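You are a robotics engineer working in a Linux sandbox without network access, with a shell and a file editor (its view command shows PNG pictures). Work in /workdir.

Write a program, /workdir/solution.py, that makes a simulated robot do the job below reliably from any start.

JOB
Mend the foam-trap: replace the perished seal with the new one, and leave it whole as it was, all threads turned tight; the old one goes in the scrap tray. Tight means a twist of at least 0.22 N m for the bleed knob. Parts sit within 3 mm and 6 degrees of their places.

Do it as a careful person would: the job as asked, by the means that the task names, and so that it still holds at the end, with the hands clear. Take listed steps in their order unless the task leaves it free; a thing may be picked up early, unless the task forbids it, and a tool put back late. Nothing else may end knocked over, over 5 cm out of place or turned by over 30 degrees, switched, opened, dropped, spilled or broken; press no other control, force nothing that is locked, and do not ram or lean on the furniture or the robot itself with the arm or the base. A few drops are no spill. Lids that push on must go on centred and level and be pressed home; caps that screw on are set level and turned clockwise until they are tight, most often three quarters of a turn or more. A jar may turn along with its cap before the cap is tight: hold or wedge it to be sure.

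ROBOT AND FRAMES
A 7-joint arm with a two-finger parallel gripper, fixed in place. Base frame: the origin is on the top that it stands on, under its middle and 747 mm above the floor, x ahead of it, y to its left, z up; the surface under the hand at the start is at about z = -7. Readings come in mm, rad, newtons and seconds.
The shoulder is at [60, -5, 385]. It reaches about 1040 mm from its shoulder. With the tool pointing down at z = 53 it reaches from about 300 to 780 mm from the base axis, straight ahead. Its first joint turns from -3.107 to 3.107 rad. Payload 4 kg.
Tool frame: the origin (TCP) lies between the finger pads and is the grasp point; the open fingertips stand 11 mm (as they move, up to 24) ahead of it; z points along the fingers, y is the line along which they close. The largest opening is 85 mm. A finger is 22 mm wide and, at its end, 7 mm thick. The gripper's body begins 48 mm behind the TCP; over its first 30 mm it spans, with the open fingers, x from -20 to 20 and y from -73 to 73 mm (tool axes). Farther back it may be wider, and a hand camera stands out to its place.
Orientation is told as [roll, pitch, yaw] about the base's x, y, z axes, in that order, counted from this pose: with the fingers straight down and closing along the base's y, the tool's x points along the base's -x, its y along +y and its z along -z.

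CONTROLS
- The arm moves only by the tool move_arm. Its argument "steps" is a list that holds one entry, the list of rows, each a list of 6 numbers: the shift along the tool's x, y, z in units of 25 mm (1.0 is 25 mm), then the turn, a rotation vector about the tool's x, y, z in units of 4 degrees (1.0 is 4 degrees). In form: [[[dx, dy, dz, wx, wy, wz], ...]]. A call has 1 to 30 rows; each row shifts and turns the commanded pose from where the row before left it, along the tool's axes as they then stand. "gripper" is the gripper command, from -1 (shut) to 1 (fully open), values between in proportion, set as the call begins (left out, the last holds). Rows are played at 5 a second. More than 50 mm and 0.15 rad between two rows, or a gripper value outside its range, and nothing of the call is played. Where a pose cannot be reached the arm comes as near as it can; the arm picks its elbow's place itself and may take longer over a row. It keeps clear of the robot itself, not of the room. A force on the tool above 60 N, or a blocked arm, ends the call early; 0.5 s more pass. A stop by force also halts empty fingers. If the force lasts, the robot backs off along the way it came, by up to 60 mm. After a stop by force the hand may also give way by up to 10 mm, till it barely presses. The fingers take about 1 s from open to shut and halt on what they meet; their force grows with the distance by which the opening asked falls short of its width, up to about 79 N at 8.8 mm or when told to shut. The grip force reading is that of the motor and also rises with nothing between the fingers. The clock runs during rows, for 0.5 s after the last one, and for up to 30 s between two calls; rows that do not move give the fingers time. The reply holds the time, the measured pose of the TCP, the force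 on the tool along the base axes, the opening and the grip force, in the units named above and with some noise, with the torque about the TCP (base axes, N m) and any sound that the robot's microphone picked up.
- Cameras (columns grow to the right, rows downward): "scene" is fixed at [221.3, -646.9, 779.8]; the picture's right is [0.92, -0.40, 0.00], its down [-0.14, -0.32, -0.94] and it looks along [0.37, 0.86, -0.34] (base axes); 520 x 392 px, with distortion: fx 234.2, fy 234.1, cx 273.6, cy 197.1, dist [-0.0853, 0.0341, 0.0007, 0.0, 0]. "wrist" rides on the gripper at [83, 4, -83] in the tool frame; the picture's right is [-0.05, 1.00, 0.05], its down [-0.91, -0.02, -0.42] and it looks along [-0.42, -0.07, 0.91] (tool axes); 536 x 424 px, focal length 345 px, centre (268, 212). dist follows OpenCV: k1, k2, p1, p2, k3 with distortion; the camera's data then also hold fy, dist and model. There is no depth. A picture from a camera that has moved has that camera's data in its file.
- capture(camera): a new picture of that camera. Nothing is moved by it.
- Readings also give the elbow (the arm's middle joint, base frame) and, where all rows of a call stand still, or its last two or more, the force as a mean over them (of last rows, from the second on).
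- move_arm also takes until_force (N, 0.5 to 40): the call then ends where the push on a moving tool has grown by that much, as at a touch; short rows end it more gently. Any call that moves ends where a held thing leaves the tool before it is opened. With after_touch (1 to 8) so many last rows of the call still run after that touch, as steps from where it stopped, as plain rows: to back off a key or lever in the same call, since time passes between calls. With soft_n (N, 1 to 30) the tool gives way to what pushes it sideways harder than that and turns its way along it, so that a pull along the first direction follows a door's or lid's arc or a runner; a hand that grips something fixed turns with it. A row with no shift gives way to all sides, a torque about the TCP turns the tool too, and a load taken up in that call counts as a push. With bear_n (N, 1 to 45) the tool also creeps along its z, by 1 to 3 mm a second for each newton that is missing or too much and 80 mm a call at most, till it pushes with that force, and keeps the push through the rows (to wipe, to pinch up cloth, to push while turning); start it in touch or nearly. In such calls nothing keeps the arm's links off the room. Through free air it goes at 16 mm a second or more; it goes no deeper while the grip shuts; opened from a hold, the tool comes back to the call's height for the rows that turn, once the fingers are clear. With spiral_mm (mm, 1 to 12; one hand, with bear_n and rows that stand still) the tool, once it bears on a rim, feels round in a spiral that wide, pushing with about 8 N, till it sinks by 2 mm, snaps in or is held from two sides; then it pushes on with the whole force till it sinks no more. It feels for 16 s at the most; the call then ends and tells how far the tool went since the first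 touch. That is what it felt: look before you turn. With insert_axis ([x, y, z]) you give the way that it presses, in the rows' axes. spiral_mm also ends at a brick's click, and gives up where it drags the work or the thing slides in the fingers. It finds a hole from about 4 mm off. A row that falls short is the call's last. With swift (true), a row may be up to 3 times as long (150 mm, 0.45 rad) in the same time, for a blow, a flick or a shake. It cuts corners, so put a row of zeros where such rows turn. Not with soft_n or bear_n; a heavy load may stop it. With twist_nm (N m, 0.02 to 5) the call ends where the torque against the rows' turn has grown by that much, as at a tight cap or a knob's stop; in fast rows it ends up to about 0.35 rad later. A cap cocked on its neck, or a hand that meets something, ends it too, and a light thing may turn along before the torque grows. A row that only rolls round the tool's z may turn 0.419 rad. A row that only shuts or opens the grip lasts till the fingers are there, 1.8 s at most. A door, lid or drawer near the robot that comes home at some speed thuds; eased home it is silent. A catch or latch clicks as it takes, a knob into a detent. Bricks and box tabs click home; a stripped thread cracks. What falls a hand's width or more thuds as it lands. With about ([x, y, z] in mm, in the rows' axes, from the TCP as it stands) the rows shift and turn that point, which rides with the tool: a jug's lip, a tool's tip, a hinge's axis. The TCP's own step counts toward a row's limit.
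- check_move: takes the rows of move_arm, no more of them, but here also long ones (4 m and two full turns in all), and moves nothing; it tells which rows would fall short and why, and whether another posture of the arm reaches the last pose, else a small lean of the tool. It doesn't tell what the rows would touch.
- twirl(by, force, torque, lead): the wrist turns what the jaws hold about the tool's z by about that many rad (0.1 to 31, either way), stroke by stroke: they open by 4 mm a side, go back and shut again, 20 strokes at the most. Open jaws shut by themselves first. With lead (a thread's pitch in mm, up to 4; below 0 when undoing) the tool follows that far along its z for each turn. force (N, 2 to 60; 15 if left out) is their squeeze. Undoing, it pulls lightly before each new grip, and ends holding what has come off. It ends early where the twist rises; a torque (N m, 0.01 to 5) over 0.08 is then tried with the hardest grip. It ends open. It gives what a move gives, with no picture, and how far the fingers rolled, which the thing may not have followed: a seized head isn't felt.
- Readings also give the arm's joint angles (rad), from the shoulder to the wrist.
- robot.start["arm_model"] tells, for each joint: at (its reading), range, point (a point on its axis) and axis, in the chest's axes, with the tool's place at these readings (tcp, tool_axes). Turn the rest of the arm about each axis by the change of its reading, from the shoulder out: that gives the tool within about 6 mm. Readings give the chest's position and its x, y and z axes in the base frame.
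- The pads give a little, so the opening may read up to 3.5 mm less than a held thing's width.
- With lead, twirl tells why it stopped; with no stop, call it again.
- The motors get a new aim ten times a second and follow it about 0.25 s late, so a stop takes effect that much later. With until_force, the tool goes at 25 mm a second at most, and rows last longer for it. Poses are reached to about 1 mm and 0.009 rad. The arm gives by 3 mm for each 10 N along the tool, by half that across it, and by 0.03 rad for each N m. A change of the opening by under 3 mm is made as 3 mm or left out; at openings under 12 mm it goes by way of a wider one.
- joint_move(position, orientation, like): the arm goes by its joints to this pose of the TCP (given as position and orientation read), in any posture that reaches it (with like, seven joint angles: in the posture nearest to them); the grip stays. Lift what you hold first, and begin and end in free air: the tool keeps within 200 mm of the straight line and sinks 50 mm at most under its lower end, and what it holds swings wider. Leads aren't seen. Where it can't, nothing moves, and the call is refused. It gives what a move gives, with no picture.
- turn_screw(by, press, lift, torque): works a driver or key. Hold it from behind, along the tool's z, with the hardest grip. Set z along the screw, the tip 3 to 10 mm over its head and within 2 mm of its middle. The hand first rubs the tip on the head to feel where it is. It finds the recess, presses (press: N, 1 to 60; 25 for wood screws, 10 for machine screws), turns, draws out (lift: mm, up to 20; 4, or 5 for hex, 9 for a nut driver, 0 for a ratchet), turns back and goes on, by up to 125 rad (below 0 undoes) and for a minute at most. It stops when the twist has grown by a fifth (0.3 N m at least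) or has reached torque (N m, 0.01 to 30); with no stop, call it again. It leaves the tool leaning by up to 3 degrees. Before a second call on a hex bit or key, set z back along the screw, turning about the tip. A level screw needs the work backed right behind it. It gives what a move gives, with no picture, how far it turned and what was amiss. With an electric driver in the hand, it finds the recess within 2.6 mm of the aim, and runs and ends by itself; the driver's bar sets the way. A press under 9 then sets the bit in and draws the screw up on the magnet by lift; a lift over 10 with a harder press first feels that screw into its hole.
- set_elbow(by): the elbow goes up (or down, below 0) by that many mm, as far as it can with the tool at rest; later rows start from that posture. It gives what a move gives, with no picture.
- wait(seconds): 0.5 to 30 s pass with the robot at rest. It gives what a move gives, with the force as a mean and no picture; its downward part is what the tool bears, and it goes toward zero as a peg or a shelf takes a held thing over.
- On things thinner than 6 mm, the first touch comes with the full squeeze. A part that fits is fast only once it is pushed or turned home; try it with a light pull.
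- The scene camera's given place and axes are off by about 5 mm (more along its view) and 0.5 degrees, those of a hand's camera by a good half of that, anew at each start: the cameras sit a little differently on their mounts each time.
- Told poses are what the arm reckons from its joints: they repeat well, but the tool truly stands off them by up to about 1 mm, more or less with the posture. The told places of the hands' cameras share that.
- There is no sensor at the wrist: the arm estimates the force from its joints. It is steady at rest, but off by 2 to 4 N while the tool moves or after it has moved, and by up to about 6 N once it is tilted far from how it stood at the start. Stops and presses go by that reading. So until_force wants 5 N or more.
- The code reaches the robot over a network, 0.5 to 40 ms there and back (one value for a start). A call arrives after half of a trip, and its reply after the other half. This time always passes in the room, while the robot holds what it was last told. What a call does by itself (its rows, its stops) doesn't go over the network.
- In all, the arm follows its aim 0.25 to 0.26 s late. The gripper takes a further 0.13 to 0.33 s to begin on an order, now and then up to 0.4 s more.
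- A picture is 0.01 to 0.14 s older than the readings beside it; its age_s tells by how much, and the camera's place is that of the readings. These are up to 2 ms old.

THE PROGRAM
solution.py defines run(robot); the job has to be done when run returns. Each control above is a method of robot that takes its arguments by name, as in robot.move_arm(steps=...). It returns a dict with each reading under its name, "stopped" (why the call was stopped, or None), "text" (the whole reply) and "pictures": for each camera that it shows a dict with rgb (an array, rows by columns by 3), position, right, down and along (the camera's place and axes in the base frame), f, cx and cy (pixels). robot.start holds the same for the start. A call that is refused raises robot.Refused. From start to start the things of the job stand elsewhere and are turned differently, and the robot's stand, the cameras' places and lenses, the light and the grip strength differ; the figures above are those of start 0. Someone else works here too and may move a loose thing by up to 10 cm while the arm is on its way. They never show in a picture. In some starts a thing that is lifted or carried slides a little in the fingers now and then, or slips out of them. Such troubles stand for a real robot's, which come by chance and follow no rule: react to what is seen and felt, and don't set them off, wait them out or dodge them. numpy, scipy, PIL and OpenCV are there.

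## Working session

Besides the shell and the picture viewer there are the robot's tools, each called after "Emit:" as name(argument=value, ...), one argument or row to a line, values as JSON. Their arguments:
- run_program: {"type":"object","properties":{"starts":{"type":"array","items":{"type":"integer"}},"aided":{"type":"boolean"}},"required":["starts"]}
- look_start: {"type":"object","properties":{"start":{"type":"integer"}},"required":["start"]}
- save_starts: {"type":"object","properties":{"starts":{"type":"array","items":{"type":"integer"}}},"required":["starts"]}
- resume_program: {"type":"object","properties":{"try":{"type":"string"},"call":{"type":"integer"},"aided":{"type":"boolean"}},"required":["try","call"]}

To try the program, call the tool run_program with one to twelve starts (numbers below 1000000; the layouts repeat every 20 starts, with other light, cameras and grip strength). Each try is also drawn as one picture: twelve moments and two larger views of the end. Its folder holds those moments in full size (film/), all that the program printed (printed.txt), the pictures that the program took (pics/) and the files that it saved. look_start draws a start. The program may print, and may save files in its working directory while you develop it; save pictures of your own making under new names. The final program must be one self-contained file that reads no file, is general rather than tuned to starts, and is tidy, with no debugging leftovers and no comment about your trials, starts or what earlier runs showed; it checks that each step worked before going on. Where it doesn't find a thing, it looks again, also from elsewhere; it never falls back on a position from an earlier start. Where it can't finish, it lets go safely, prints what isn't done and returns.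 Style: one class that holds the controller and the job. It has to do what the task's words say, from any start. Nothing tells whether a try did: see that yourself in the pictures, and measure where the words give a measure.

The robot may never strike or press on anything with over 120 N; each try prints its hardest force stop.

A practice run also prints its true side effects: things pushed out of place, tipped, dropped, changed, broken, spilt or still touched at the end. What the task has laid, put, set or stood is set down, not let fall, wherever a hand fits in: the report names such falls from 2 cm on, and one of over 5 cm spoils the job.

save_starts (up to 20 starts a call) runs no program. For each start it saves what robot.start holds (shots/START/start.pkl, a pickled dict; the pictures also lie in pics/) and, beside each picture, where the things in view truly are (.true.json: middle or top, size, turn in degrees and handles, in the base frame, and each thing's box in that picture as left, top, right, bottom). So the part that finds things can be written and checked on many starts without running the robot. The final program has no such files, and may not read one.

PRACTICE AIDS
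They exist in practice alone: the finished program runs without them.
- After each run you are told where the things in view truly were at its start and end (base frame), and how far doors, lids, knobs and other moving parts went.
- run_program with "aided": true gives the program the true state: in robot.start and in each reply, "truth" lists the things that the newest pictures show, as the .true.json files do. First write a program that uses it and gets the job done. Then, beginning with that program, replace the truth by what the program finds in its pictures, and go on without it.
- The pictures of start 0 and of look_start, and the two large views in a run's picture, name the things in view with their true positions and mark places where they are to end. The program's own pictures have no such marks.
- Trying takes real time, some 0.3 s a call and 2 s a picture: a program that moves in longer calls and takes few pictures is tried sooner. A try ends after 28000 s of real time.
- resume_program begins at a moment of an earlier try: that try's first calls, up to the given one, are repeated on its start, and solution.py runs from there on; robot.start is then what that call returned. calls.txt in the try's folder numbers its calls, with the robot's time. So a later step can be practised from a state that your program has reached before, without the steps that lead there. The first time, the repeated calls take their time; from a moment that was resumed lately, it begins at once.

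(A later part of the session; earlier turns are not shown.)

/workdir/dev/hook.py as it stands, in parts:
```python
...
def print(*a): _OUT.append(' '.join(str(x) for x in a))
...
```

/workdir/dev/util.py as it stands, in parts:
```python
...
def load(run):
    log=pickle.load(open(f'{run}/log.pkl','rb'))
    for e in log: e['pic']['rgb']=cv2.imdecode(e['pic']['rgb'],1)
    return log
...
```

```bash
cd /workdir && cat src/b_arm.py
```

```text
# ---------------------------------------------------------------- the hand's room and reach

def grip_pose(part, foot, heading):
    """Where the TCP goes to grip a part that stands on `foot`."""
    axes = attitude(heading, part.lean)
    corner = foot + part.hold * UP - part.inset * level(heading)
    return corner + HALF_FINGER * axes[:, 0] - fingertip(2 * part.radius) * axes[:, 2]


def gape(part):
    """The opening with which the fingers come and go."""
    return min(2 * part.radius + 22, 85.0)


def hand_balls(opening):
    """Balls (x, y, z, radius) in the tool's frame that cover the fingers, hand and cameras."""
    pad, tip = opening / 2, fingertip(opening)
    side = [(0, pad + 6, tip - 9, 11), (0, pad + 8, tip - 30, 13), (0, pad + 22, -30, 19),
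            (0, 52, -62, 22), (55, 25, -150, 30)]
    middle = [(0, 0, -120, 42), (-42, 0, -100, 26), (82, 0, -95, 24), (0, 0, -190, 42),
              (0, 0, -250, 45), (0, 0, -310, 55)]
    return np.array(side + [(x, -y, z, r) for x, y, z, r in side] + middle, float)


def strain(position, heading, lean):
    """Zero where the arm, elbow up, takes a pose with ease; 1 or more near the end of its travel."""
    axes = attitude(heading, lean)
    span = position - HAND * axes[:, 2] - SHOULDER
    length = norm(span)
    stoop = np.arccos(span[2] / length) - np.arccos(np.clip(
        (length ** 2 + UPPER_ARM ** 2 - FOREARM ** 2) / (2 * length * UPPER_ARM), -1, 1))
    forearm = unit(span - UPPER_ARM * (np.sin(stoop) * unit(at_height(span, 0)) + np.cos(stoop) * UP))
    bend = np.arccos(np.clip(forearm @ axes[:, 2], -1, 1))
    roll = np.arccos(np.clip(unit(np.cross(axes[:, 2], forearm)) @ axes[:, 1], -1, 1))
    return max(0.0, (length - 660) / 55, (320 - length) / 55, (0.22 - stoop) / 0.2,
               (0.5 - bend) / 0.4, (bend - 1.7) / 0.25, (roll - 2.3) / 0.5)


class FoamTrapJob:
    """The controller and the job."""

    def __init__(self, robot):
        self.robot = robot
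        self.aim, self.aim_axes = np.zeros(3), np.eye(3)    # the pose that the arm was last told
        self.camera_shift, self.camera_turn = np.zeros(3), np.zeros(3)
        self.trap = None                  # where the rod's axis meets the table
        self.headings = {}                # seat -> the hand's heading for the part that sits there
        self.wood = self.room = self.tray = None
        self.stack = [OLD_SEAL, FLOAT, TUBE, PLATE, KNOB]
        self.loose = {}                   # part's name -> its part, foot and axis off the trap
        self.held = None                  # the gripped part, its foot and axis in the tool's frame
        self.read(robot.start)

    # ------------------------------------------------------------ controller

    def read(self, reply, trust=1.0):
        """Take in a reply. Readings are coarse, so the told pose follows them only by `trust`."""
        self.position = np.array(reply["position"], float)
        self.axes = Rotation.from_euler("xyz", reply["orientation"]).as_matrix() @ FINGERS_DOWN
        self.opening = float(reply["gripper_width"])
        self.force = np.array(reply["wrist_force"], float)
        self.twist = float(reply["moment"][2])
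        self.aim = self.aim + trust * (self.position - self.aim)
        slip = Rotation.from_matrix(self.axes @ self.aim_axes.T).as_rotvec()
        self.aim_axes = Rotation.from_rotvec(trust * slip).as_matrix() @ self.aim_axes
        unwound = azimuth(self.position) + reply["joint angles"][6]
        self.heading = unwound + wrap(np.arctan2(self.aim_axes[1, 0], self.aim_axes[0, 0]) - unwound)
        self.lean = np.arcsin(self.aim_axes[2, 0])
        if self.held and not self.grips(self.held.part):
            self.held = None
            raise InterruptedError("it left the fingers")
        return reply["stopped"] or ""

    def grips(self, part):
        return 2 - SQUEEZE < self.opening - 2 * part.radius < 2

    def unwound(self, goal, heading):
        """A heading in the turn that the wrist reaches without running into its stop."""
        outward = azimuth(self.aim) + wrap(azimuth(goal) - azimuth(self.aim))
        return outward + wrap(heading - outward)

    def move(self, goal, heading=None, lean=None, step=40.0, **options):
        """Go straight to a pose, `step` mm a row. Tells whether the hand got there unstopped."""
        start, first_heading, first_lean = self.aim, self.heading, self.lean
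        heading = first_heading if heading is None else self.unwound(goal, heading)
        lean = first_lean if lean is None else lean
        turn = abs(heading - first_heading) + abs(lean - first_lean)
        count = int(np.ceil(max(norm(goal - start) / step, turn / 0.12, 1)))
        for shares in np.array_split(np.arange(1, count + 1) / count, int(np.ceil(count / 30))):
            rows = []
            for share in shares:
                place = start + share * (goal - start)
                axes = attitude(first_heading + share * (heading - first_heading),
                                first_lean + share * (lean - first_lean))
                rotation = Rotation.from_matrix(self.aim_axes.T @ axes).as_rotvec(degrees=True)
                rows.append(np.append((place - self.aim) @ self.aim_axes / 25, rotation / 4).tolist())
                self.aim, self.aim_axes = place, axes
            reply = self.robot.move_arm(steps=[rows], **options)
            short = bool(reply["stopped"]) or norm(reply["position"] - self.aim) > 4
            if short:
                way = unit(goal - start)
                self.aim = start + way * ((reply["position"] - start) @ way)
            astray = short and (turn > 0.03 or norm(reply["position"] - self.aim) > 2)
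            self.read(reply, 1.0 if astray else 0.35)
            if short:
                return False
        return True

    def set_jaws(self, opening, rest=1):
        reply = self.robot.move_arm(steps=[[[0.0] * 6] * rest],
                                    gripper=float(np.clip(opening / 42.5 - 1, -1, 1)))
        self.read(reply, 1.0 if reply["stopped"] else 0.0)

    def look(self):
        """A view from the hand's camera, corrected for how it truly sits on its bracket."""
        view = make_view(self.robot.capture(camera="wrist")["pictures"]["wrist"])
        view.place += self.axes @ self.camera_shift
        view.axes = Rotation.from_rotvec(self.axes @ self.camera_turn).apply(view.axes)
        hide_fingers(view, self.position, self.axes, self.opening)
        return view

    def unfold(self):
        """Bring the arm, high over the table, into its elbow-up posture with the wrist unwound."""
        outward = azimuth(self.position)
        place = at_height(SHOULDER + level(outward) * np.clip(apart(self.position, SHOULDER), 400, 500), 420)
        try:
            self.read(self.robot.joint_move(
                position=place.tolist(), orientation=[0.0, 0.0, float(wrap(outward + np.pi))],
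                like=[float(outward), 0.3, 0.0, 1.4, 0.0, 1.4, 0.0]))
        except self.robot.Refused:
            self.move(place, outward, 0.0)

    def look_down(self, spot, side, height=400.0):
        """A view from high over a spot, or from as near to that as the arm comes with ease."""
        easy = at_height(SHOULDER + level(azimuth(spot)) * 520, height)
        for share in np.linspace(0, 1, 21):
            place = (1 - share) * at_height(spot, height) + share * easy
            if strain(place, azimuth(spot) + side, LEAN) < 0.5:
                break
        if self.aim[2] < 320:
            self.move(at_height(self.aim, 320))
        self.move(place, azimuth(spot) + side, LEAN)
        return self.look()

    # ------------------------------------------------------------ finding the things

    def find_trap(self):
        """Try each green spot from close by; with none left, sweep the table for more."""
        guesses = [g for picture in self.robot.start["pictures"].values()
                   for g in knob_guesses(make_view(picture))]
        sweep = [SHOULDER + 500 * level(np.clip(azimuth(self.position) + turn, -2.6, 2.6))
                 for turn in (0, 0.7, -0.7, 1.3, -1.3)]
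        self.unfold()
        tried = []
        while guesses or sweep:
            if not guesses:
                guesses = knob_guesses(self.look_down(sweep.pop(0), 0.0, 450))
                guesses += knob_guesses(make_view(self.robot.capture(camera="scene")["pictures"]["scene"]))
                continue
            guesses.sort(key=lambda guess: guess[0])
            place = guesses.pop()[1]
            if any(apart(place, other) < 50 for other in tried):
                continue
            tried.append(place)
            views = [self.look_down(place + 50 * level(azimuth(place) + 2 * side), side, 360)
                     for side in (0.7, -0.7)]
            feet = np.array([grid(at_height(place, KNOB.seat + z), 90, 2) for z in (-20, -8, 4, 16)])
            foot, score = likeliest(KNOB, views, feet, UP, None)
            knob = fit_part(KNOB, views, foot, UP, shifts(5, 5, 10))
            plate = fit_part(PLATE, [without_green(v) for v in views], knob.foot - PLATE.height * UP,
                             UP, shifts(5, 5, 10))
            if score > 0.08 and plate.match > 0.2:
                self.trap = plate.foot - PLATE.seat * UP
                self.wood = table_chroma(views, self.trap)
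                return
        raise RuntimeError("the foam-trap was not found")

    def sight_plate(self):
        """Where one new picture puts the top plate, with the hand's axes and the line of sight."""
        view = self.look()
        feet = np.array([grid(self.trap + (KNOB.seat + z) * UP, 14, 1) for z in range(-12, 13, 6)])
        knob, _ = likeliest(KNOB, [view], feet, UP, self.wood)
        knob = fit_part(KNOB, [view], knob, UP, shifts(6, 6, 8)).foot
        rim = [without_green(view)]
        foot, _ = likeliest(PLATE, rim, grid(knob - PLATE.height * UP, 5, 0.5), UP, self.wood)
        fit = fit_part(PLATE, rim, foot, UP, shifts(6, 6, 8))
        return Record(foot=fit.foot, match=fit.match, axes=self.axes,
                      ray=fit.foot + PLATE.height * UP - view.place)

    def calibrate(self):
        """Look at the top plate from all round and touch it: that fixes the trap and the camera."""
        outward = azimuth(self.trap)
        sightings = []
        for height, side, lean in ((300, -2.3, 0), (230, -2.3, 0), (230, -1.6, LEAN), (230, -0.8, 0),
                                   (230, 0.8, 0), (230, 1.6, LEAN), (230, 2.3, 0), (300, 0.8, 0)):
            self.move(self.trap + height * UP, outward + side, lean)
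            sightings.append(self.sight_plate())
        sightings = [s for s in sightings if s.match > 0.3]
        if len(sightings) < 5:
            raise RuntimeError("the top of the foam-trap could not be measured")
        foot = solve_mount(sightings, self.trap[2] + PLATE.seat, 20.0)[0]
        straddle = 2 * KNOB.radius + 10
        touch = foot + (PLATE.height + fingertip(straddle)) * UP
        self.set_jaws(straddle)
        self.move(touch + 8 * UP, outward, 0.0)
        if self.move(touch - 8 * UP, step=1.0, until_force=6):
            raise RuntimeError("the top plate was not felt where it was seen")
        felt = self.position[2] - fingertip(self.opening) - PLATE.height
        foot, self.camera_shift, self.camera_turn = solve_mount(sightings, felt, 0.2)
        self.trap = foot - PLATE.seat * UP
        self.move(touch + 40 * UP)
```

```bash
cd /workdir && cat src/c_job.py
```

```text
    def sweep(self, middle, reach):
        """Two sets of views of the table round a point, the second from farther out."""
        for out, sides in ((reach, (1.75, 0, -1.75)), (reach + 200, (-2.2, -1.1, 0, 1.1, 2.2))):
            yield [self.look_down(middle + out * level(azimuth(middle) + side), side) for side in sides]

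    def survey(self):
        """Find the tray and the new seal, and map how much room the rest of the table leaves."""
        views = []
        for more in self.sweep(self.trap, 150):
            for view in more:
                hide(view, np.vstack([circle(self.trap, 70), circle(self.trap + 200 * UP, 34)]))
            views += more
            self.wood = table_chroma(views, self.trap)
            if self.spot_tray(views, self.trap, 480) and self.spot(NEW_SEAL, views, self.trap, 480):
                break
        else:
            raise RuntimeError("the new seal or the scrap tray was not found")
        cells = grid(self.trap, MAP_REACH, CELL)
        known = ((apart(cells, self.trap) < 115) | (apart(cells, self.loose[NEW_SEAL.name].foot) < 35)
                 | (tray_gap(cells, self.tray.middle, self.tray.turn) < 25))
        seen = bare_votes(views, cells, self.wood)[1] > 0.5
        known |= ndimage.binary_fill_holes(seen) & ~seen
        clutter = ndimage.binary_opening(clutter_map(views, cells, self.wood) & ~known, np.ones((3, 3)))
        self.room = ndimage.distance_transform_edt(~clutter) * CELL

    def spot_tray(self, views, near, reach):
        tray = find_tray(views, near, reach, self.trap, self.wood)
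        if tray.score > 0.33:
            self.tray = tray
        return tray.score > 0.33

    def spot(self, part, views, near, reach):
        """Look for a part on the table or in the tray, and note its place if it is there.

        Where the place is all but known the outline is enough; a wider search wants the colour too.
        """
        feet = grid(at_height(near, self.trap[2]), reach, 2.5 if reach > 150 else 1.2).reshape(-1, 3)
        feet[:, 2] += TRAY.floor * (tray_gap(feet, self.tray.middle, self.tray.turn) < 0)
        for thing in self.loose.values():
            feet = feet[(apart(feet, thing.foot) > 25) | (thing.part is part)]
        foot, score = likeliest(part, views, feet, UP, self.wood, 0.3 * (reach > 20))
        fit = fit_part(part, views, foot, UP, shifts(4, 4, 0.3))
        found = score > 0.12 and fit.match > 0.35
        if found:
            self.loose[part.name] = Record(part=part, foot=fit.foot, axis=fit.axis)
        return found

    def spot_on_rod(self, part, views):
        """How far over its seat a part is seen on the rod; None if it is not there."""
        feet = self.trap + np.outer(part.seat + np.arange(-3, 14, 0.5), UP)
        foot, _ = likeliest(part, views, feet, UP, self.wood, 0.0)
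        fit = fit_part(part, views, foot, UP, shifts(0.3, 0.3, 4))
        return fit.foot[2] - self.trap[2] - part.seat if fit.match > 0.35 else None

    def search(self, part):
        """Find a part again that is not where it was."""
        near = self.loose.pop(part.name).foot if part.name in self.loose else self.aim
        if part in self.stack:
            self.stack.remove(part)
        for views in self.sweep(near, 40):
            if self.spot(part, views, near, 480):
                return
            if self.spot_on_rod(part, views) is not None:
                self.stack.append(part)
                return
        raise RuntimeError(f"the {part.name} is lost")

    # ------------------------------------------------------------ keeping clear

    def room_at(self, points):
        return sample(self.room, ((points - self.trap)[..., 1::-1] + MAP_REACH) / CELL)

    def balls(self, position, heading, lean, opening):
        """The hand at a pose, and what it holds, as balls in the base frame."""
        balls = hand_balls(opening)
        if self.held:
            radius = self.held.part.radius
            balls = np.vstack([balls, np.append(self.held.foot + radius * self.held.axis, radius)])
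        return np.column_stack([position + balls[:, :3] @ attitude(heading, lean).T, balls[:, 3]])

    def clearance(self, balls, target=None):
        """The least gap between balls and the things on the table, other than a part reached for."""
        middles = balls[..., :3]
        things = [(self.room_at(middles), CLUTTER_HEIGHT),
                  (np.abs(tray_gap(middles, self.tray.middle, self.tray.turn)), TRAY.height)]
        if target not in self.stack:
            tiers = BODY + [(part.radius, part.seat + part.height) for part in self.stack]
            things += [(apart(middles, self.trap) - radius, top) for radius, top in tiers]
        things += [(apart(middles, thing.foot) - thing.part.radius, thing.part.height)
                   for thing in self.loose.values() if thing.part is not target]
        rise = middles[..., 2] - self.trap[2]
        return min((np.maximum(beside, rise - top) - balls[..., 3]).min() for beside, top in things)

    def best_heading(self, part, foot):
        """The heading for a grip that leaves the hand most room and strains the arm least."""
        def cost(side):
            heading = azimuth(foot) + side
            position = grip_pose(part, foot, heading)
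            gap = self.clearance(self.balls(position, heading, part.lean, gape(part)), part)
            effort = max(strain(position + rise * UP, heading, part.lean) for rise in (0, 150))
            return effort + max(0.0, 30 - gap) / 30 + 0.05 * abs(side)

        return azimuth(foot) + min(np.linspace(-2.6, 2.6, 27), key=cost)

    def free_spot(self):
        """A place near the trap, in easy reach, with room all round."""
        spots = grid(self.trap, 320, 10)
        gaps = [self.room_at(spots) - 130, apart(spots, self.trap) - 175,
                tray_gap(spots, self.tray.middle, self.tray.turn) - 90]
        gaps += [apart(spots, thing.foot) - 115 for thing in self.loose.values()]
        merit = (np.minimum(gaps, 0).sum(0) - np.maximum(np.abs(apart(spots, SHOULDER) - 490) - 110, 0)
                 - (apart(spots, self.trap) / 110) ** 4)
        return spots.reshape(-1, 3)[merit.argmax()]

    def route(self, goal, heading, lean):
        """The corners of a path over what is in the way; a held part takes the shortest, lowest."""
        places = np.linspace(at_height(self.aim, 0), at_height(goal, 0), 25)
        poses = list(zip(places, np.linspace(self.heading, self.unwound(goal, heading), 25),
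                         np.linspace(self.lean, lean, 25)))
        heights = np.linspace(self.aim[2], goal[2], 25)
        for index, pose in enumerate(poses):
            balls = self.balls(*pose, self.opening)
            while heights[index] < 400 and self.clearance(balls + [0, 0, heights[index], 0]) < 12:
                heights[index] += 5
        if not self.held:
            heights[:] = heights.max()
        corners = [0]
        while corners[-1] < 24:
            ahead = np.arange(corners[-1] + 1, 25)
            slopes = (heights[ahead] - heights[corners[-1]] - 2) / (ahead - corners[-1])
            corners.append(ahead[slopes.argmax()])
        path = [(at_height(places[i], heights[i]), *poses[i][1:]) for i in corners]
        return path[int(heights[0] == self.aim[2]):] + [(goal, heading, lean)] * int(heights[-1] > goal[2])

    def travel(self, goal, heading, lean):
        """Go to a pose clear of everything; if the arm falls short, unfold it and go again."""
        if not all(self.move(*corner) for corner in self.route(goal, heading, lean)):
            self.move(at_height(self.aim, max(self.aim[2], 380)))
            self.unfold()
            if not all(self.move(*corner) for corner in self.route(goal, heading, lean)):
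                raise RuntimeError("the arm does not reach where it has to")

    # ------------------------------------------------------------ taking a part

    def grip(self, part, foot, heading):
        """Come down round a part from right above it, and close on it."""
        if not self.move(grip_pose(part, foot, heading), step=5.0, until_force=10):
            raise InterruptedError("the fingers met something on their way to it")
        self.set_jaws(2 * part.radius - SQUEEZE)
        self.note_grip(part, foot)

    def note_grip(self, part, foot):
        if not self.grips(part):
            raise InterruptedError("the fingers missed it")
        self.held = Record(part=part, foot=(foot - self.aim) @ self.aim_axes * [1, 0, 1],
                           axis=unit(UP @ self.aim_axes * [1, 0, 1]))

    def inspect_grip(self):
        """See how the held part sits, and tell whether it has slid or tipped between the pads."""
        part, views = self.held.part, [self.look()]
        forward, sideways, down = self.axes.T
        freedoms = np.array([[*forward, 0, 0, 0], [*down, 0, 0, 0], [*sideways / 2, 0, 0, 0],
                             [0, 0, 0, *sideways / 50]])
        foot, axis = self.position + self.axes @ self.held.foot, self.axes @ self.held.axis
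        fit = fit_part(part, views, foot, axis, 0.3 * freedoms)
        guesses = []
        for tip in np.radians(np.arange(-32, 33, 4)):
            tipped = Rotation.from_rotvec(tip * sideways).apply(axis)
            feet = grid(foot + (part.hold + 8) * (axis - tipped), 16, 1, forward, down)
            guesses.append((*likeliest(part, views, feet, tipped, self.wood, 0.0), tipped))
        foot, _, axis = max(guesses, key=lambda guess: guess[1])
        other = fit_part(part, views, foot, axis, 4 * freedoms)
        if other.match > fit.match + 0.08:
            fit = other
        before = self.held
        if fit.match > 0.35:
            self.held = Record(part=part, foot=(fit.foot - self.position) @ self.axes * [1, 0, 1],
                               axis=unit(fit.axis @ self.axes * [1, 0, 1]))
        return norm(self.held.foot - before.foot) > 1.5 or norm(self.held.axis - before.axis) > 0.06

    def carry_pose(self, foot, heading):
        """The hand's pose that stands the held part upright on `foot`."""
        lean = np.arctan2(self.held.axis[0], -self.held.axis[2])
        return foot - attitude(heading, lean) @ self.held.foot, heading, lean

    def held_height(self):
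        """How high over the table the held part's foot is."""
        return (self.position + self.axes @ self.held.foot - self.trap)[2]

    def unscrew(self, heading):
        """Turn the knob off its thread, seeing between the turns that it rises."""
        for _ in range(9):
            rise = self.spot_on_rod(KNOB, [self.look()])
            if rise is None:
                raise InterruptedError("it is not on the rod")
            self.move(grip_pose(KNOB, self.trap + (KNOB.seat + rise) * UP, heading), heading, 0.0, step=15)
            if "come off" in self.read(self.robot.twirl(by=-20, force=50, torque=1.5, lead=-THREAD.pitch)):
                self.note_grip(KNOB, self.position - (fingertip(self.opening) + KNOB.hold) * UP)
                return
        raise RuntimeError("the bleed knob does not come off")

    def take_off(self, part):
        """Draw the topmost part off the rod."""
        foot = self.trap + part.seat * UP
        heading = self.headings[part.seat] = self.best_heading(part, foot)
        self.set_jaws(gape(part))
        self.travel(grip_pose(part, self.trap + (ROD_TOP + 25 - part.hold) * UP, heading), heading, part.lean)
        if part is KNOB:
            self.unscrew(heading)
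        else:
            self.grip(part, foot, heading)
        if not self.move(self.aim + (ROD_TOP + 20 - self.held_height()) * UP, step=10):
            raise InterruptedError("it sticks on the rod")
        self.stack.remove(part)

    def pick_up(self, part):
        """Take a part from the table, once a look from right above finds it under the fingers."""
        for _ in range(6):
            foot = self.loose[part.name].foot
            heading = self.best_heading(part, foot)
            above = (part.height - part.hold + 22) * UP
            self.set_jaws(gape(part))
            self.travel(grip_pose(part, foot + above, heading), heading, part.lean)
            views = [self.look()]
            if not (self.spot(part, views, foot, 120) or self.spot(part, views, foot, 6)):
                self.search(part)
            elif apart(self.loose[part.name].foot, foot) < 6:
                foot = self.loose[part.name].foot
                self.move(grip_pose(part, foot + above - 12 * UP, heading))
                self.grip(part, foot, heading)
                del self.loose[part.name]
                self.move(self.aim + 30 * UP, step=15)
                return
        raise RuntimeError(f"the {part.name} could not be reached")

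    # ------------------------------------------------------------ putting a part

    def let_go(self):
        """Open the fingers and draw them up clear of the part."""
        part, self.held = self.held.part, None
        self.set_jaws(gape(part))
        self.move(self.aim + (part.height - part.hold + 22) * UP, step=15)

    def set_down(self, part, foot, heading):
        """Lower the held part till it stands, let go, and see that it stays."""
        self.move(*self.carry_pose(foot + 12 * UP, heading), step=10)
        touched = not self.move(self.aim - 20 * UP, step=2.0, until_force=6)
        if touched and abs(self.held_height() - (foot - self.trap)[2]) > 3:
            self.inspect_grip()
        if not touched or abs(self.held_height() - (foot - self.trap)[2]) > 4:
            raise InterruptedError("it found no footing")
        self.loose[part.name] = Record(part=part, foot=foot, axis=UP)
        self.let_go()
        if not self.spot(part, [self.look()], foot, 12):
            raise InterruptedError("it did not stay where it was put")

    def park(self, part):
        foot = self.free_spot()
        heading = self.best_heading(part, foot)
        self.travel(*self.carry_pose(foot + 35 * UP, heading))
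        self.inspect_grip()
        self.set_down(part, foot, heading)

    def scrap(self, part):
        """Lay a part in the tray, once a look from right above finds the tray under it."""
        for _ in range(4):
            foot = self.tray.middle + TRAY.floor * UP
            heading = self.best_heading(part, foot)
            for above in (45, 150):
                self.travel(*self.carry_pose(foot + above * UP, heading))
                if self.spot_tray([self.look()], foot, 130):
                    break
            else:
                break
            if apart(self.tray.middle, foot) < 10:
                self.inspect_grip()
                self.set_down(part, foot, heading)
                return
        self.tray.score = 0.0
        raise InterruptedError("the scrap tray is not where it was")

    def slide_down(self, rest):
        """Lower the held part over the rod's tip and along it; tell whether it stops at `rest`."""
        for depth, step, force in ((ROD_TOP - 6, 2.0, 9), (rest + 10, 5.0, 18), (rest - 8, 2.0, 14)):
            way = depth - self.held_height()
            if way < -1 and not self.move(self.aim + way * UP, step=step, until_force=force):
                return abs(self.held_height() - rest) < 2.6
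        return False

    def fit(self, part):
        """Thread a part onto the rod and down to its seat, feeling round wherever it catches."""
        heading = self.headings[part.seat]
        rest = part.seat + (THREAD.length if part is KNOB else 0)
        self.travel(*self.carry_pose(self.trap + (ROD_TOP + 15) * UP, heading))
        self.inspect_grip()
        self.move(*self.carry_pose(self.trap + (ROD_TOP + 4) * UP, heading), step=6)
        caught, nudges = np.inf, []
        while not self.slide_down(rest):
            if self.held_height() < caught - 4:
                caught = self.held_height()
                nudges = list(np.diff([np.zeros(3), *circle(0, 1.2, 6), *circle(0, 2.3, 10)], axis=0))
                if self.inspect_grip():
                    self.move(self.aim + 4 * UP)
                    self.move(*self.carry_pose(self.trap + self.held_height() * UP, heading))
                    continue
            if not nudges:
                raise InterruptedError("it does not go down to its seat")
            self.move(self.aim + 4 * UP)
            self.move(self.aim + nudges.pop(0))
        self.let_go()
        self.stack.append(part)
        seen = fit_part(part, [self.look()], self.trap + rest * UP, UP, shifts(1.5, 1.5, 0.3))
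        self.move(at_height(self.aim, max(self.aim[2], self.trap[2] + ROD_TOP + 45)), step=20)
        if seen.match < 0.3:
            raise InterruptedError("it is not seen on its seat")

    def tighten(self):
        """Turn the knob down till it takes the twist and is seen to sit on the top plate."""
        heading, stop = self.headings[KNOB.seat], ""
        for _ in range(9):
            rise = self.spot_on_rod(KNOB, [self.look()])
            if rise is None:
                raise InterruptedError("it is not on the rod")
            if "rose to the torque" in stop and rise < 2.5:
                self.set_jaws(gape(KNOB))
                return
            self.move(grip_pose(KNOB, self.trap + (KNOB.seat + rise) * UP, heading), heading, 0.0, step=15)
            stop = self.read(self.robot.twirl(by=20, force=30, torque=TIGHT, lead=THREAD.pitch))
        raise InterruptedError("it does not turn tight")

    def screw_on(self, part):
        self.fit(part)
        self.tighten()

    # ------------------------------------------------------------ the job

    def transfer(self, part, put):
        """Take a part and put it somewhere; after a setback, find it and start afresh."""
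        aside = False
        for _ in range(8):
            try:
                if aside:
                    self.move(at_height(self.aim, self.aim[2] + ROD_TOP + 20 - self.held_height()), step=10)
                    self.park(part)
                if not (self.tray.score or any(self.spot_tray(views, self.tray.middle, 300)
                                               for views in self.sweep(self.tray.middle, 40))):
                    raise RuntimeError("the scrap tray is lost")
                (self.take_off if part in self.stack else self.pick_up)(part)
                put(part)
                return
            except InterruptedError as setback:
                print(f"The {part.name}: {setback}; trying again.")
                aside = self.held is not None
                if not aside:
                    self.set_jaws(gape(part))
                    self.search(part)
        raise RuntimeError(f"the {part.name} could not be put in its place")

    def mend(self):
        self.find_trap()
        self.calibrate()
        self.set_jaws(85)
        self.survey()
        for part in (KNOB, PLATE, TUBE, FLOAT):
            self.transfer(part, self.park)
        self.transfer(OLD_SEAL, self.scrap)
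        for part in (NEW_SEAL, FLOAT, TUBE, PLATE):
            self.transfer(part, self.fit)
        self.transfer(KNOB, self.screw_on)
        self.move(at_height(self.aim, 380))
```

```bash
cd /workdir && for f in dev/build.sh dev/hook.py dev/main2.py dev/exp1.py dev/snap.py dev/sum.py dev/tr.sh dev/elb.py dev/t5.py dev/util.py dev/ed.py; do echo "=== $f"; cat $f; done; ls runs/015_start22
```

```text
=== dev/build.sh
cd /workdir; cat src/a_vision.py src/b_arm.py src/c_job.py dev/hook.py dev/${1:-main2}.py > solution.py; python -c "import solution"; python -m pyflakes solution.py 2>/dev/null | grep -v redefin
=== dev/hook.py


# ---- development logging ----
import pickle as _pk, time as _time, builtins as _b
_OUT = []
def print(*a): _OUT.append(' '.join(str(x) for x in a))
np.set_printoptions(precision=2, suppress=True, linewidth=200)
class _Spy:
    def __init__(s, robot):
        s.r = robot; s.start = robot.start; s.Refused = robot.Refused; s.last = robot.start; s.log = []; s.truth = {}; s.n = 0; s.job = None; s.ctx = []
        s.tr(robot.start)
    def tr(s, r):
        for t in r.get('truth', []):
            if 'centre' in t or t['name'] not in s.truth or 'top' in s.truth[t['name']]: s.truth[t['name']] = t
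    def __getattr__(s, name):
        def call(**k):
            s.n += 1
            r = getattr(s.r, name)(**k)
            if name == 'capture':
                s.tr(r); j = s.job
                p = dict(r['pictures'][k['camera']]); p['rgb'] = cv2.imencode('.png', np.asarray(p['rgb'], np.uint8))[1]
                s.log.append(dict(n=s.n, cam=k['camera'], pic=p, truth=dict(s.truth), ctx=list(s.ctx), position=j.position, axes=j.axes, opening=j.opening, aim=j.aim,
                                  shift=j.camera_shift, turn=j.camera_turn, wood=j.wood, trap=j.trap, held=j.held and j.held.part.name))
            elif 'position' in r:
                s.last = r
                skip = ('stopped','text','t','position','orientation','wrist_force','moment','gripper_width','finger_force','joint angles','elbow','chest position','chest axes','truth','pictures','mean force')
                ex = {a: b for a, b in r.items() if a not in skip and not a.startswith('joints allow') and not a.startswith('stopped in')}
                print('    #%d' % s.n, name, r['t'], r['position'], 'F', r['wrist_force'], 'Mz', r['moment'][2], 'w', r['gripper_width'], r['finger_force'], 'q', r['joint angles'], ('STOP ' + r['stopped'][:110]) if r['stopped'] else '', ('EX ' + str(ex)) if ex else '')
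            return r
        return call
def _fmt(x):
    if isinstance(x, Record):
        if hasattr(x, 'rims'): return x.name
        if hasattr(x, 'edges'): return 'view'
        return '{' + ' '.join('%s=%s' % (k, _fmt(v)) for k, v in vars(x).items() if k not in ('axes', 'ray')) + '}'
    if isinstance(x, (list, tuple)): return '(' + ','.join(_fmt(y) for y in x) + ')'
    if isinstance(x, np.ndarray) and x.size > 9: return 'arr'
    if isinstance(x, (float, np.floating)): return '%.2f' % x
    if callable(x): return ''
    return str(x)
_SPY = None
_SNAP = {}
def _restore(job, blob):
    import zlib, base64
    d = _pk.loads(zlib.decompress(base64.b64decode(blob))); P = {p.name: p for p in (KNOB, PLATE, TUBE, FLOAT, NEW_SEAL, OLD_SEAL)}
    d['room'] = d['room'].astype(float); d['stack'] = [P[p.name] for p in d['stack']]
    for t in list(d['loose'].values()) + ([d['held']] if d['held'] else []): t.part = P[t.part.name]
    vars(job).update(d)
def _true(a):
    for x in a:
        if isinstance(x, Record) and hasattr(x, 'rims'):
            t = _SPY.truth.get(x.name.replace('new ', ''))
            if t: return ' TRUE %s tilt %s' % (np.array(t['centre']) - [0, 0, x.height / 2], t['tilt'])
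    return ''
def _traced(f, name):
    def g(*a, **k):
        args = [x for x in a if not isinstance(x, FoamTrapJob)]
        _SPY.ctx.append(name + ':' + ','.join(x.name for x in args if isinstance(x, Record) and hasattr(x, 'rims')))
        try: r = f(*a, **k)
        finally: _SPY.ctx.pop()
        if name in ('survey', 'transfer', 'pick_up', 'take_off', 'unscrew'): _SNAP[_SPY.n] = _pk.dumps({k: (v.astype(np.uint8 if v.max() < 256 else np.uint16) if k == 'room' else v) for k, v in vars(a[0]).items() if k != 'robot'})
        if name in ('inspect_grip', 'note_grip'): print('  ' * len(_SPY.ctx) + '@ HELD', _fmt(a[0].held), 'lean %.1f' % np.degrees(np.arctan2(a[0].held.axis[0], -a[0].held.axis[2])), 'base', a[0].position + a[0].axes @ a[0].held.foot, _true([a[0].held.part]))
        if not (name == 'likeliest' and _SPY.ctx and _SPY.ctx[-1].startswith('inspect')): print('  ' * len(_SPY.ctx) + '@%d' % _SPY.n, name, _fmt([x for x in args if not isinstance(x, (list, np.ndarray))]), '->', _fmt(r), _true(args))
        return r
    return g
for _n in ('likeliest', 'fit_part', 'find_tray'):
    globals()[_n] = _traced(globals()[_n], _n)
for _n, _f in list(vars(FoamTrapJob).items()):
    if callable(_f) and _n not in ('__init__', 'read', 'move', 'set_jaws', 'look', 'clearance', 'room_at', 'grips', 'carry_pose', 'held_height', 'travel', 'balls', 'look_down', 'unwound', 'sweep'):
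        setattr(FoamTrapJob, _n, _traced(_f, _n))
def run(robot):
    global _SPY
    _SPY = _Spy(robot); job = _SPY.job = FoamTrapJob(_SPY); t0 = _time.time()
    try:
        _main(job)
    finally:
        _pk.dump(_SNAP, open('snap.pkl', 'wb'))
        _pk.dump(_SPY.log, open('log.pkl', 'wb'))
        open('trace.txt', 'w').write('\n'.join(_OUT) + '\n')
        _b.print('\n'.join(l for l in _OUT if not l.lstrip().startswith(('#', '@')))[-600:])
        _b.print('END real %.0f s, pics %d' % (_time.time() - t0, len(_SPY.log)), 'trap', job.trap, job.camera_shift, job.camera_turn * 1000)
=== dev/main2.py
def _main(job):
    try: job.mend()
    except RuntimeError as e: print('FAILED', e)
=== dev/exp1.py
def _main(job):
    job.trap=np.array([297.32,367.84,-4.08]); job.camera_shift=np.array([-2.14,-1.25,-4.57]); job.camera_turn=np.array([0.75,-2.51,1.3])/1000
    job.held=Record(part=NEW_SEAL,foot=np.array([-8,0,26.12]),axis=np.array([np.sin(LEAN),0,-np.cos(LEAN)])); h=job.heading
    def at(dx,dy,z,**k): return job.move(*job.carry_pose(job.trap+[dx,dy,z],h),**k)
    def rel(d,n=1,**k):
        r=job.robot.move_arm(steps=[[list(np.array(d)@job.aim_axes/25/n)+[0,0,0]]*n],**k); job.aim=job.aim+d; job.read(r,1.0 if r['stopped'] else 0.0); return r
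    def foot(): return (job.position+job.axes@job.held.foot-job.trap).round(1)
    for z in (190,176):
        at(0,0,188,step=3); at(0,0,z,step=2,until_force=8)
        for ax in (0,1):
            o=[]; c=0
            for s in [1]*3+[-1]*6+[1]*3:
                rel(np.eye(3)[ax]*s*0.8); c+=s*0.8; o.append('%.1f:%.1f/%.0f'%(c,foot()[ax],job.force[ax]))
            print('z',z,'ax',ax,*o)
    for dx,dy in ((0,0),(1,0),(0,1),(-1,0),(0,-1),(1.5,0)):
        at(dx,dy,200,step=8); at(dx,dy,188,step=3); f0=foot()
        o=[]
        for F in (8,16,28):
            ok=job.move(job.aim-(job.held_height()-150)*UP,step=2,until_force=F); o.append('%d:%s %s'%(F,foot(),job.force))
            if ok or job.held_height()>180: break
        job.look(); print(dx,dy,f0,*o,_SPY.truth['seal']['centre'],_SPY.truth['seal']['tilt'])
        job.move(job.aim+(195-job.held_height())*UP,step=8)
=== dev/snap.py
import sys,pickle,zlib,base64
d=pickle.load(open(sys.argv[1]+'/snap.pkl','rb'))
if len(sys.argv)<3: print(list(d))
else: open('solution.py','a').write('_BLOB=%r\n'%base64.b64encode(zlib.compress(d[int(sys.argv[2])],9)))
=== dev/sum.py
import sys,glob,re,numpy as np
np.set_printoptions(precision=1,suppress=True)
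def arr(s): return np.array([float(x) for x in s.split()])
for run in sorted(sum([glob.glob('runs/%s*'%a) for a in sys.argv[1:]],[])):
    L=open(run+'/trace.txt').read().split('\n'); out=[]; n=0; low={}; pec=0
    for i,l in enumerate(L):
        m=re.search(r'[#@](\d+)',l)
        if m: n=int(m[1])
        if l.startswith(('The','FAILED','Not')): out.append('\n  !!%d %s'%(n,l[:70]))
        if 'out of reach' in l: out.append('SHORT%d'%n)
        if 'heard' in l: out.append('HEARD%d:%s'%(n,l.split('heard')[1][3:20]))
        if 'STOP' in l and not re.search('changed by as much|come off|rose to the torque',l): out.append('STOP%d:%s'%(n,l.split('STOP')[1][:70]))
        if 'slide_down' in l:
            pec+=1
        m=re.search(r'@\d+ fit \((.*?)\)',l)
        if m: out.append('%s:%d'%(m[1].split()[-1],pec)); pec=0
        if re.search(r'@\d+ search',l): out.append('SEARCH%d'%n)
        m=re.search(r'fit_part \((.*?)\).*match=([\d.]+)',l)
        if m and not ('fit_part' in L[i-1] and n>30) and float(m[2])<0.45: out.append('[%d %s %s]'%(n,m[1].split()[-1],m[2]))
        m=re.search(r'HELD \{part=(.*?) foot.*lean ([-\d.]+) base \[(.*?)\] +TRUE \[(.*?)\] tilt (\d+)',l)
        if m and 'fit_part' in L[i-1]:
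            d=arr(m[3])-arr(m[4])
            if np.abs(d).max()>2.2 or int(m[5])>1 or 'True' in L[i+1]: out.append('<%d %s err%s lean%s tilt%s>'%(n,m[1].split()[-1],d,m[2],m[5]))
    print(run[5:],*out)
=== dev/tr.sh
# usage: tr.sh run from to  (call numbers)
awk -v a=$2 -v b=$3 '{ if (match($0,/[#@][0-9]+/)) n=substr($0,RSTART+1,RLENGTH-1)+0; if (n>=a && n<=b) print }' $1/trace.txt | grep -v -e '-> None' -e best_heading -e free_spot | sed -e 's/^ *//' -e 's/ q \[[^]]*\]//' -e 's/move_arm //' -e 's/axis=\[0. 0. 1.\] //' -e 's/stopped in row/row/' -e 's/: the force on the tool changed.*//' -e 's/Mz [-0-9.]* //' -e 's/  */ /g' -e 's/, /,/g' | cut -c1-220
=== dev/elb.py
import re,glob,sys,numpy as np
for f in sorted(sum([glob.glob('runs/%s*/trace.txt'%a) for a in sys.argv[1:]],[])):
    o=[]; prev=-9; mx=0
    for n,p,q in re.findall(r'#(\d+) \w+ [\d.]+ (\[.*?\]).* q (\[.*?\])',open(f).read()):
        p=eval(p); q=eval(q); az=np.arctan2(p[1],p[0]-60); lat=421*np.sin(q[1])*np.sin(q[0]-az); z=385+421*np.cos(q[1]); n=int(n); mx=max(mx,abs(lat))
        if abs(lat)>300 or q[5]<0.2 or z<400:
            if n>prev+6: o.append('\n  #%d r%.0f z%.0f lat%.0f ez%.0f %s'%(n,np.hypot(p[1],p[0]-60),p[2],lat,z,np.round(q,1)))
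            prev=n
    print(f[5:17],'maxlat %.0f'%mx,*o[:5])
=== dev/t5.py
from util import *
log=load(sys.argv[1]); ims=[]
for a in sys.argv[3:]:
    n,p=a.split(':'); e=[e for e in log if e['n']==int(n)][0]; v=view_of(e); part={'k':KNOB,'p':PLATE,'t':TUBE,'f':FLOAT,'n':NEW_SEAL,'o':OLD_SEAL}[p]
    ims.append(crop(v.rgb,v,part,tfoot(e,part),text=a+' share %.2f'%colour_share(part,[v],tfoot(e,part)[None],UP,e['wood'])[0],margin=12))
sheet(ims,int(sys.argv[2]))
=== dev/util.py
import sys,pickle,json,time,glob; sys.path.insert(0,'src')
from a_vision import *
np.set_printoptions(precision=2,suppress=True,linewidth=200)
def crop(rgb,view,part,foot,axis=UP,size=400,text='',margin=25):
    pts,t,vis=outline(part,foot,axis,view.place,72)
    px=project(view,pts); c=(px.min(0)+px.max(0))/2; half=(px.max(0)-px.min(0)).max()/2+margin
    s=size/2/half
    M=np.array([[s,0,size/2-s*c[0]],[0,s,size/2-s*c[1]]])
    im=rgb[...,::-1].copy(); im[view.open<0.5,0]=np.minimum(im[view.open<0.5,0].astype(int)+50,255)
    o=cv2.warpAffine(im,M,(size,size),flags=cv2.INTER_CUBIC)
    for p in (px[vis]-c)*s+size/2: cv2.circle(o,tuple((p*16).round().astype(int)),10,(255,255,0),-1,cv2.LINE_AA,4)
    cv2.putText(o,text,(3,14),0,0.45,(0,0,0),3); cv2.putText(o,text,(3,14),0,0.45,(255,255,255),1)
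    return o
def sheet(ims,cols,out='dev/t.png'):
    ims=list(ims)
    while len(ims)%cols: ims.append(ims[0]*0)
    cv2.imwrite(out,np.vstack([np.hstack(ims[i:i+cols]) for i in range(0,len(ims),cols)]))
NAMES={'bleed knob':KNOB,'top plate':PLATE,'sight tube':TUBE,'float':FLOAT,'seal':NEW_SEAL,'perished seal':OLD_SEAL}
def load(run):
    log=pickle.load(open(f'{run}/log.pkl','rb'))
    for e in log: e['pic']['rgb']=cv2.imdecode(e['pic']['rgb'],1)
    return log
def view_of(e,shift=None,turn=None):
    v=make_view(e['pic']); v.rgb=e['pic']['rgb']
    if e['cam']=='wrist':
        v.place+=e['axes']@(e['shift'] if shift is None else shift)
        v.axes=Rotation.from_rotvec(e['axes']@(e['turn'] if turn is None else turn)).apply(v.axes)
        hide_fingers(v,e['position'],e['axes'],e['opening'])
    return v
def tfoot(e,part):
    return np.array(e['truth'][part.name.replace('new ','')]['centre'])-UP*part.height/2
=== dev/ed.py
def sub(s,a,b):
    assert s.count(a)==1,(s.count(a),a); return s.replace(a,b)
def between(s,a,b,new):
    i=s.index(a); j=s.index(b,i); return s[:i]+new+s[j:]
calls.txt
film
film.png
log.pkl
pics
printed.txt
snap.pkl
solution.py
trace.txt
```

View /workdir/start0/pics/000_scene.png

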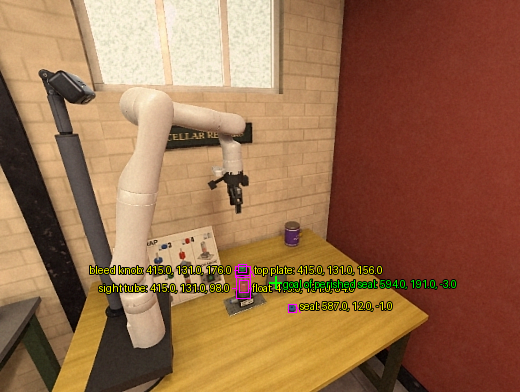

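```bash
cd /workdir && python dev/elb.py 013 015; python dev/sum.py 013 015
```

```text
013_start21/ maxlat 359 
  #56 r394 z36 lat-37 ez651 [ 0.5  0.9 -0.1  2.1  0.4  0.2  0.4] 
  #97 r378 z123 lat-309 ez415 [-0.3  1.5 -1.5  2.5  2.1  1.5 -1.7] 
  #110 r438 z230 lat-349 ez432 [ 0.   1.5 -1.8  1.7  1.1  1.4  0.9] 
  #245 r375 z104 lat-276 ez367 [-0.2  1.6 -1.5  2.5  2.1  1.7 -1.9] 
  #300 r394 z63 lat-291 ez390 [-0.2  1.6 -1.5  2.   1.6  1.5 -0.4]
013_start22/ maxlat 272
013_start25/ maxlat 338 
  #16 r334 z208 lat-315 ez631 [-0.5  0.9 -1.2  2.1  0.5  0.8  1.3] 
  #56 r383 z30 lat-10 ez651 [ 0.1  0.9 -0.   2.1  0.2  0.1 -0.2] 
  #122 r461 z53 lat97 ez620 [ 0.6  1.  -0.1  1.8 -2.2 -0.7  0.6] 
  #149 r379 z214 lat-317 ez602 [-0.5  1.  -1.3  1.9  0.6  1.   1.3] 
  #238 r383 z18 lat-31 ez636 [ 0.   0.9 -0.1  2.1  0.5  0.2 -0.5]
015_start22/ maxlat 367 
  #96 r543 z96 lat-54 ez628 [ 0.2  1.   0.2  1.6  2.2 -0.8 -0.9] 
  #116 r725 z66 lat-217 ez385 [ 0.1  1.6 -1.3  0.9  1.1  1.   0.8]
015_start24/ maxlat 296
015_start26/ maxlat 384 
  #72 r390 z23 lat-10 ez641 [-1.7  0.9 -0.   2.   0.1  0.2 -0.5] 
  #93 r337 z102 lat-312 ez571 [-2.2  1.1 -1.   2.   0.6  0.7  1.5] 
  #107 r337 z157 lat-304 ez609 [-2.2  1.  -1.1  2.   0.5  0.8  1.5] 
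  #119 r378 z65 lat-202 ez625 [-2.6  1.  -0.4  2.4  0.2 -0.5  0.9] 
  #146 r546 z64 lat301 ez447 [-0.4  1.4  1.2  1.4 -0.9  1.1 -1.3]
015_start28/ maxlat 352 
  #16 r340 z220 lat-301 ez647 [-2.5  0.9 -1.2  2.   0.5  0.8  1.3] 
  #106 r341 z233 lat333 ez605 [-0.1  1.   1.5  2.  -0.6  1.1 -1.3] 
  #127 r363 z223 lat318 ez621 [-0.3  1.   1.4  2.  -0.5  1.  -1.3] 
  #147 r367 z233 lat-303 ez625 [-2.5  1.  -1.3  1.9  0.5  1.   1.4]
013_start21 [5 knob 0.30] [17 knob 0.29] <55 knob err[ 0.2 -3.  -0.3] lean2.2 tilt0> SHORT97 [165 seal 0.44] [197 seal 0.44] <201 seal err[-0.5 -0.8  3.1] lean29.7 tilt3> 
  !!202 The new seal: it does not go down to its seat; trying again. [209 seal 0.41] <209 seal err[ 0.7 -1.6 -2.2] lean28.7 tilt3> seal:0 SHORT245 float:0 tube:0 plate:0 knob:0
013_start22 [5 plate 0.44] [102 float 0.02] 
  !!102 The float: it did not stay where it was put; trying again. [110 float 0.30] [110 float 0.24] [120 float 0.21] [120 float 0.23] 
  !!120 FAILED the float is lost
013_start25 [17 knob 0.39] [19 knob 0.42] [132 seal 0.35] [139 seal 0.41] seal:0 <152 float err[-3.4  2.7  3.1] lean23.0 tilt0> <155 float err[-2.   1.4  2.9] lean23.1 tilt5> <159 float err[-2.1  1.3  2.8] lean23.1 tilt4> <163 float err[-2.   1.3  2.8] lean23.1 tilt5> <167 float err[-2.   1.6  2.6] lean23.3 tilt4> <173 float err[-1.9  1.3  2.8] lean23.3 tilt3> <177 float err[-2.1  0.9  2.6] lean23.4 tilt3> <181 float err[-2.   1.7  2.4] lean23.5 tilt2> [185 float 0.35] <185 float err[-1.8  2.   2.1] lean23.5 tilt2> [189 float 0.38] [192 float 0.38] float:0 tube:0 plate:0 knob:0
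015_start22 [17 knob 0.40] [17 plate 0.38] <53 knob err[ 0.1 -2.2 -1.9] lean0.7 tilt0> <69 plate err[-0.8 -0.6 -1.2] lean-0.1 tilt0> SHORT106 [118 seal 0.44] <118 seal err[ 0.3 -0.8 -1.6] lean27.5 tilt0> [138 seal 0.35] <138 seal err[-0.3  0.7 -3.1] lean28.1 tilt0> [142 seal 0.42] <142 seal err[ 0.4  0.1 -3.1] lean27.9 tilt0> <154 seal err[ 0.1  0.8 -2.7] lean27.9 tilt1> [171 seal 0.40] <171 seal err[-0.2  0.5  0.4] lean29.8 tilt0> seal:10 float:1 tube:1 plate:1 <256 knob err[-1.2 -1.6 -2.1] lean1.0 tilt0> HEARD259:'thud'} [261 knob 0.09] 
  !!262 The bleed knob: it is not seen on its seat; trying again. [270 knob 0.40] SEARCH270 [274 knob 0.37] [278 knob 0.35] 
  !!281 The bleed knob: the fingers missed it; trying again. [289 knob 0.37] SEARCH289 [293 knob 0.32] [293 knob 0.32] [300 knob 0.38] SEARCH300 [304 knob 0.32] [304 knob 0.32] [311 knob 0.40] SEARCH311 [315 knob 0.33] [315 knob 0.33] [322 knob 0.32] [322 knob 0.15] [332 knob 0.30] [332 knob 0.14] 
  !!332 FAILED the bleed knob is lost
015_start24 <54 knob err[-1.2  1.2 -0.4] lean1.7 tilt0> <113 seal err[-0.2  0.1  0. ] lean27.2 tilt0> seal:1 float:1 tube:1 plate:1 knob:1
015_start26 [7 knob 0.42] [7 plate 0.38] [11 plate 0.38] <55 knob err[-1.1  1.6 -2.1] lean0.7 tilt0> [70 plate 0.38] <70 plate err[ 0.8  1.3 -1.6] lean-0.6 tilt0> [98 float 0.12] <98 float err[-0.2 -0.6 -1.4] lean28.0 tilt0> [114 seal 0.38] <114 seal err[-1.1 -0.4 -4.7] lean28.1 tilt0> <117 seal err[-1.3  0.6 -4.7] lean28.0 tilt0> 
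  !!117 The perished seal: it found no footing; trying again. <120 seal err[-0.3  0.6 -2.4] lean25.5 tilt0> [138 seal 0.30] <138 seal err[-0.8  0.6 -4.1] lean26.5 tilt0> <141 seal err[-0.3  0.4 -4.2] lean25.7 tilt1> [157 seal 0.43] <157 seal err[-0.2 -0.3 -3.1] lean25.4 tilt1> <162 seal err[-0.2 -1.3 -2.9] lean25.4 tilt2> 
  !!210 The new seal: it does not go down to its seat; trying again. <214 seal err[ 0.3  0.5 -3.2] lean25.3 tilt0> [217 seal 0.34] <217 seal err[-0.3  0.6 -0.6] lean29.4 tilt0> [232 seal 0.10] <232 seal err[-4.5 -3.2 -5.5] lean47.3 tilt2> <236 seal err[-0.7 -0.8 -7.2] lean47.3 tilt22> <253 seal err[-0.8 -0.5 -6.6] lean47.2 tilt22> 
  !!304 The new seal: it does not go down to its seat; trying again. [310 seal 0.30] <310 seal err[-0.9 -1.4 -3.7] lean25.6 tilt21> [327 seal 0.01] <327 seal err[-4.6 -2.7 -4.9] lean48.5 tilt2> <330 seal err[-1.  -0.5 -5.5] lean48.5 tilt22> <347 seal err[-0.8 -0.4 -5.6] lean48.5 tilt22> 
  !!397 The new seal: it does not go down to its seat; trying again. [403 seal 0.12] <403 seal err[-1.7 -2.2 -3.6] lean27.2 tilt23> [420 seal 0.28] <420 seal err[-1.  -0.8 -4.1] lean26.8 tilt0> <424 seal err[-3.6 -2.5 -3.8] lean47.7 tilt1> [464 seal 0.11] <464 seal err[ 1.7  1.2 -2.2] lean29.6 tilt21> seal:71 <484 float err[-0.3  0.1 -1.4] lean27.6 tilt0> [489 float 0.22] <489 float err[ 1.2  0.4 -0.7] lean25.3 tilt0> float:2 tube:1 plate:1 <549 knob err[-1.1  2.  -0.9] lean0.7 tilt0> knob:4 [577 knob 0.36]
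015_start28 [5 knob 0.32] [5 plate 0.33] [7 plate 0.39] <55 knob err[ 0.9  1.5 -1.2] lean1.3 tilt0> <113 seal err[-0.1  0.1 -2.7] lean26.4 tilt0> seal:1 [156 float 0.32] float:1 tube:1 plate:1 knob:1
```

```bash
cd /workdir && python - <<'E'
import pickle,numpy as np,json,glob
np.set_printoptions(precision=3,suppress=True,linewidth=200)
d=pickle.load(open('shots/0/start.pkl','rb'))
print(d['arm_model'])
for s in range(20):
    T={}
    for f in glob.glob(f'shots/{s}/**/*.true.json',recursive=True):
        j=json.load(open(f))
        for t in (j if isinstance(j,list) else j.get('things',j)):
            T[t['name']]=t
    o=[]
    for n,t in T.items():
        if n in('top plate','sight tube','float','perished seal'): continue
        p=np.array(t.get('centre',t.get('top',[0,0,0])))
        o.append('%s r%.0f a%.2f'%(n[:9],np.hypot(p[0]-60,p[1]),np.arctan2(p[1],p[0]-60)))
    print(s,' | '.join(sorted(o)))
E
```

```text
{'at': [0.04259, 0.28833, -0.60231, 1.51198, 0.16371, 1.39347, 2.48622], 'range': [[-3.05433, 3.05433], [-2.19911, 2.19911], [-3.05433, 3.05433], [0.03491, 2.53073], [-3.05433, 3.05433], [-2.04204, 2.04204], [-3.05433, 3.05433]], 'point': [[60.0, 0.0, -128.3], [60.2, -5.4, 0.0], [120.3, -9.2, 201.7], [176.4, -1.5, 404.4], [335.4, 128.5, 368.5], [418.0, 192.1, 349.7], [417.6, 192.2, 182.2]], 'axis': [[0.0, 0.0, 1.0], [-0.0427, 0.9991, 0.0], [-0.2841, -0.0121, -0.9587], [-0.5777, 0.8002, 0.1611], [-0.7806, -0.5993, 0.1776], [-0.6089, 0.7932, 0.0007], [0.0013, 0.0002, 1.0]], 'slides': [False, False, False, False, False, False, False], 'tcp': [417.4, 192.2, 40.2], 'tool_axes': [[-1.0, 0.0007, 0.0013], [0.0007, 1.0, -0.0002], [-0.0013, -0.0002, -1.0]]}
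0 bleed kno r378 a0.35 | scrap tra r567 a0.34 | seal r527 a0.02
1 bleed kno r439 a1.00 | leaflet r403 a1.72 | scrap tra r672 a0.79 | seal r645 a1.03
2 bleed kno r446 a0.71 | scrap tra r723 a0.65 | seal r470 a0.39
3 bleed kno r464 a0.61 | scrap tra r700 a0.45 | seal r497 a0.21
4 bleed kno r320 a-1.33 | scrap tra r566 a-1.30 | seal r436 a-1.50
5 bleed kno r335 a0.63 | leaflet r456 a1.33 | scrap tra r612 a0.41 | seal r463 a0.31
6 bleed kno r335 a-1.16 | scrap tra r552 a-1.41 | seal r543 a-1.18
7 bleed kno r383 a0.49 | scrap tra r637 a0.42 | seal r562 a0.56
8 bleed kno r339 a-1.36 | scrap tra r664 a-1.43 | seal r539 a-1.70
9 bleed kno r390 a0.21 | scrap tra r583 a0.19 | seal r612 a-0.04
10 bleed kno r425 a0.11 | scrap tra r723 a-0.06 | seal r516 a-0.18
11 bleed kno r494 a0.78 | scrap tra r692 a0.61 | seal r553 a0.41
12 bleed kno r415 a1.64 | scrap tra r699 a1.25 | seal r580 a1.43
13 bleed kno r413 a0.78 | scrap tra r520 a0.40 | seal r565 a0.69
14 bleed kno r412 a0.48 | scrap tra r705 a0.16 | seal r549 a0.24
15 bleed kno r358 a0.63 | scrap tra r567 a0.11 | seal r371 a0.19
16 bleed kno r355 a0.49 | scrap tra r672 a0.25 | seal r620 a0.43
17 bleed kno r420 a0.50 | scrap tra r662 a0.25 | seal r602 a0.52
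18 bleed kno r607 a1.22 | line powd r657 a0.27 | scrap tra r403 a0.96 | seal r494 a1.16
19 bleed kno r553 a0.32 | scrap tra r361 a0.25 | seal r502 a0.02
```

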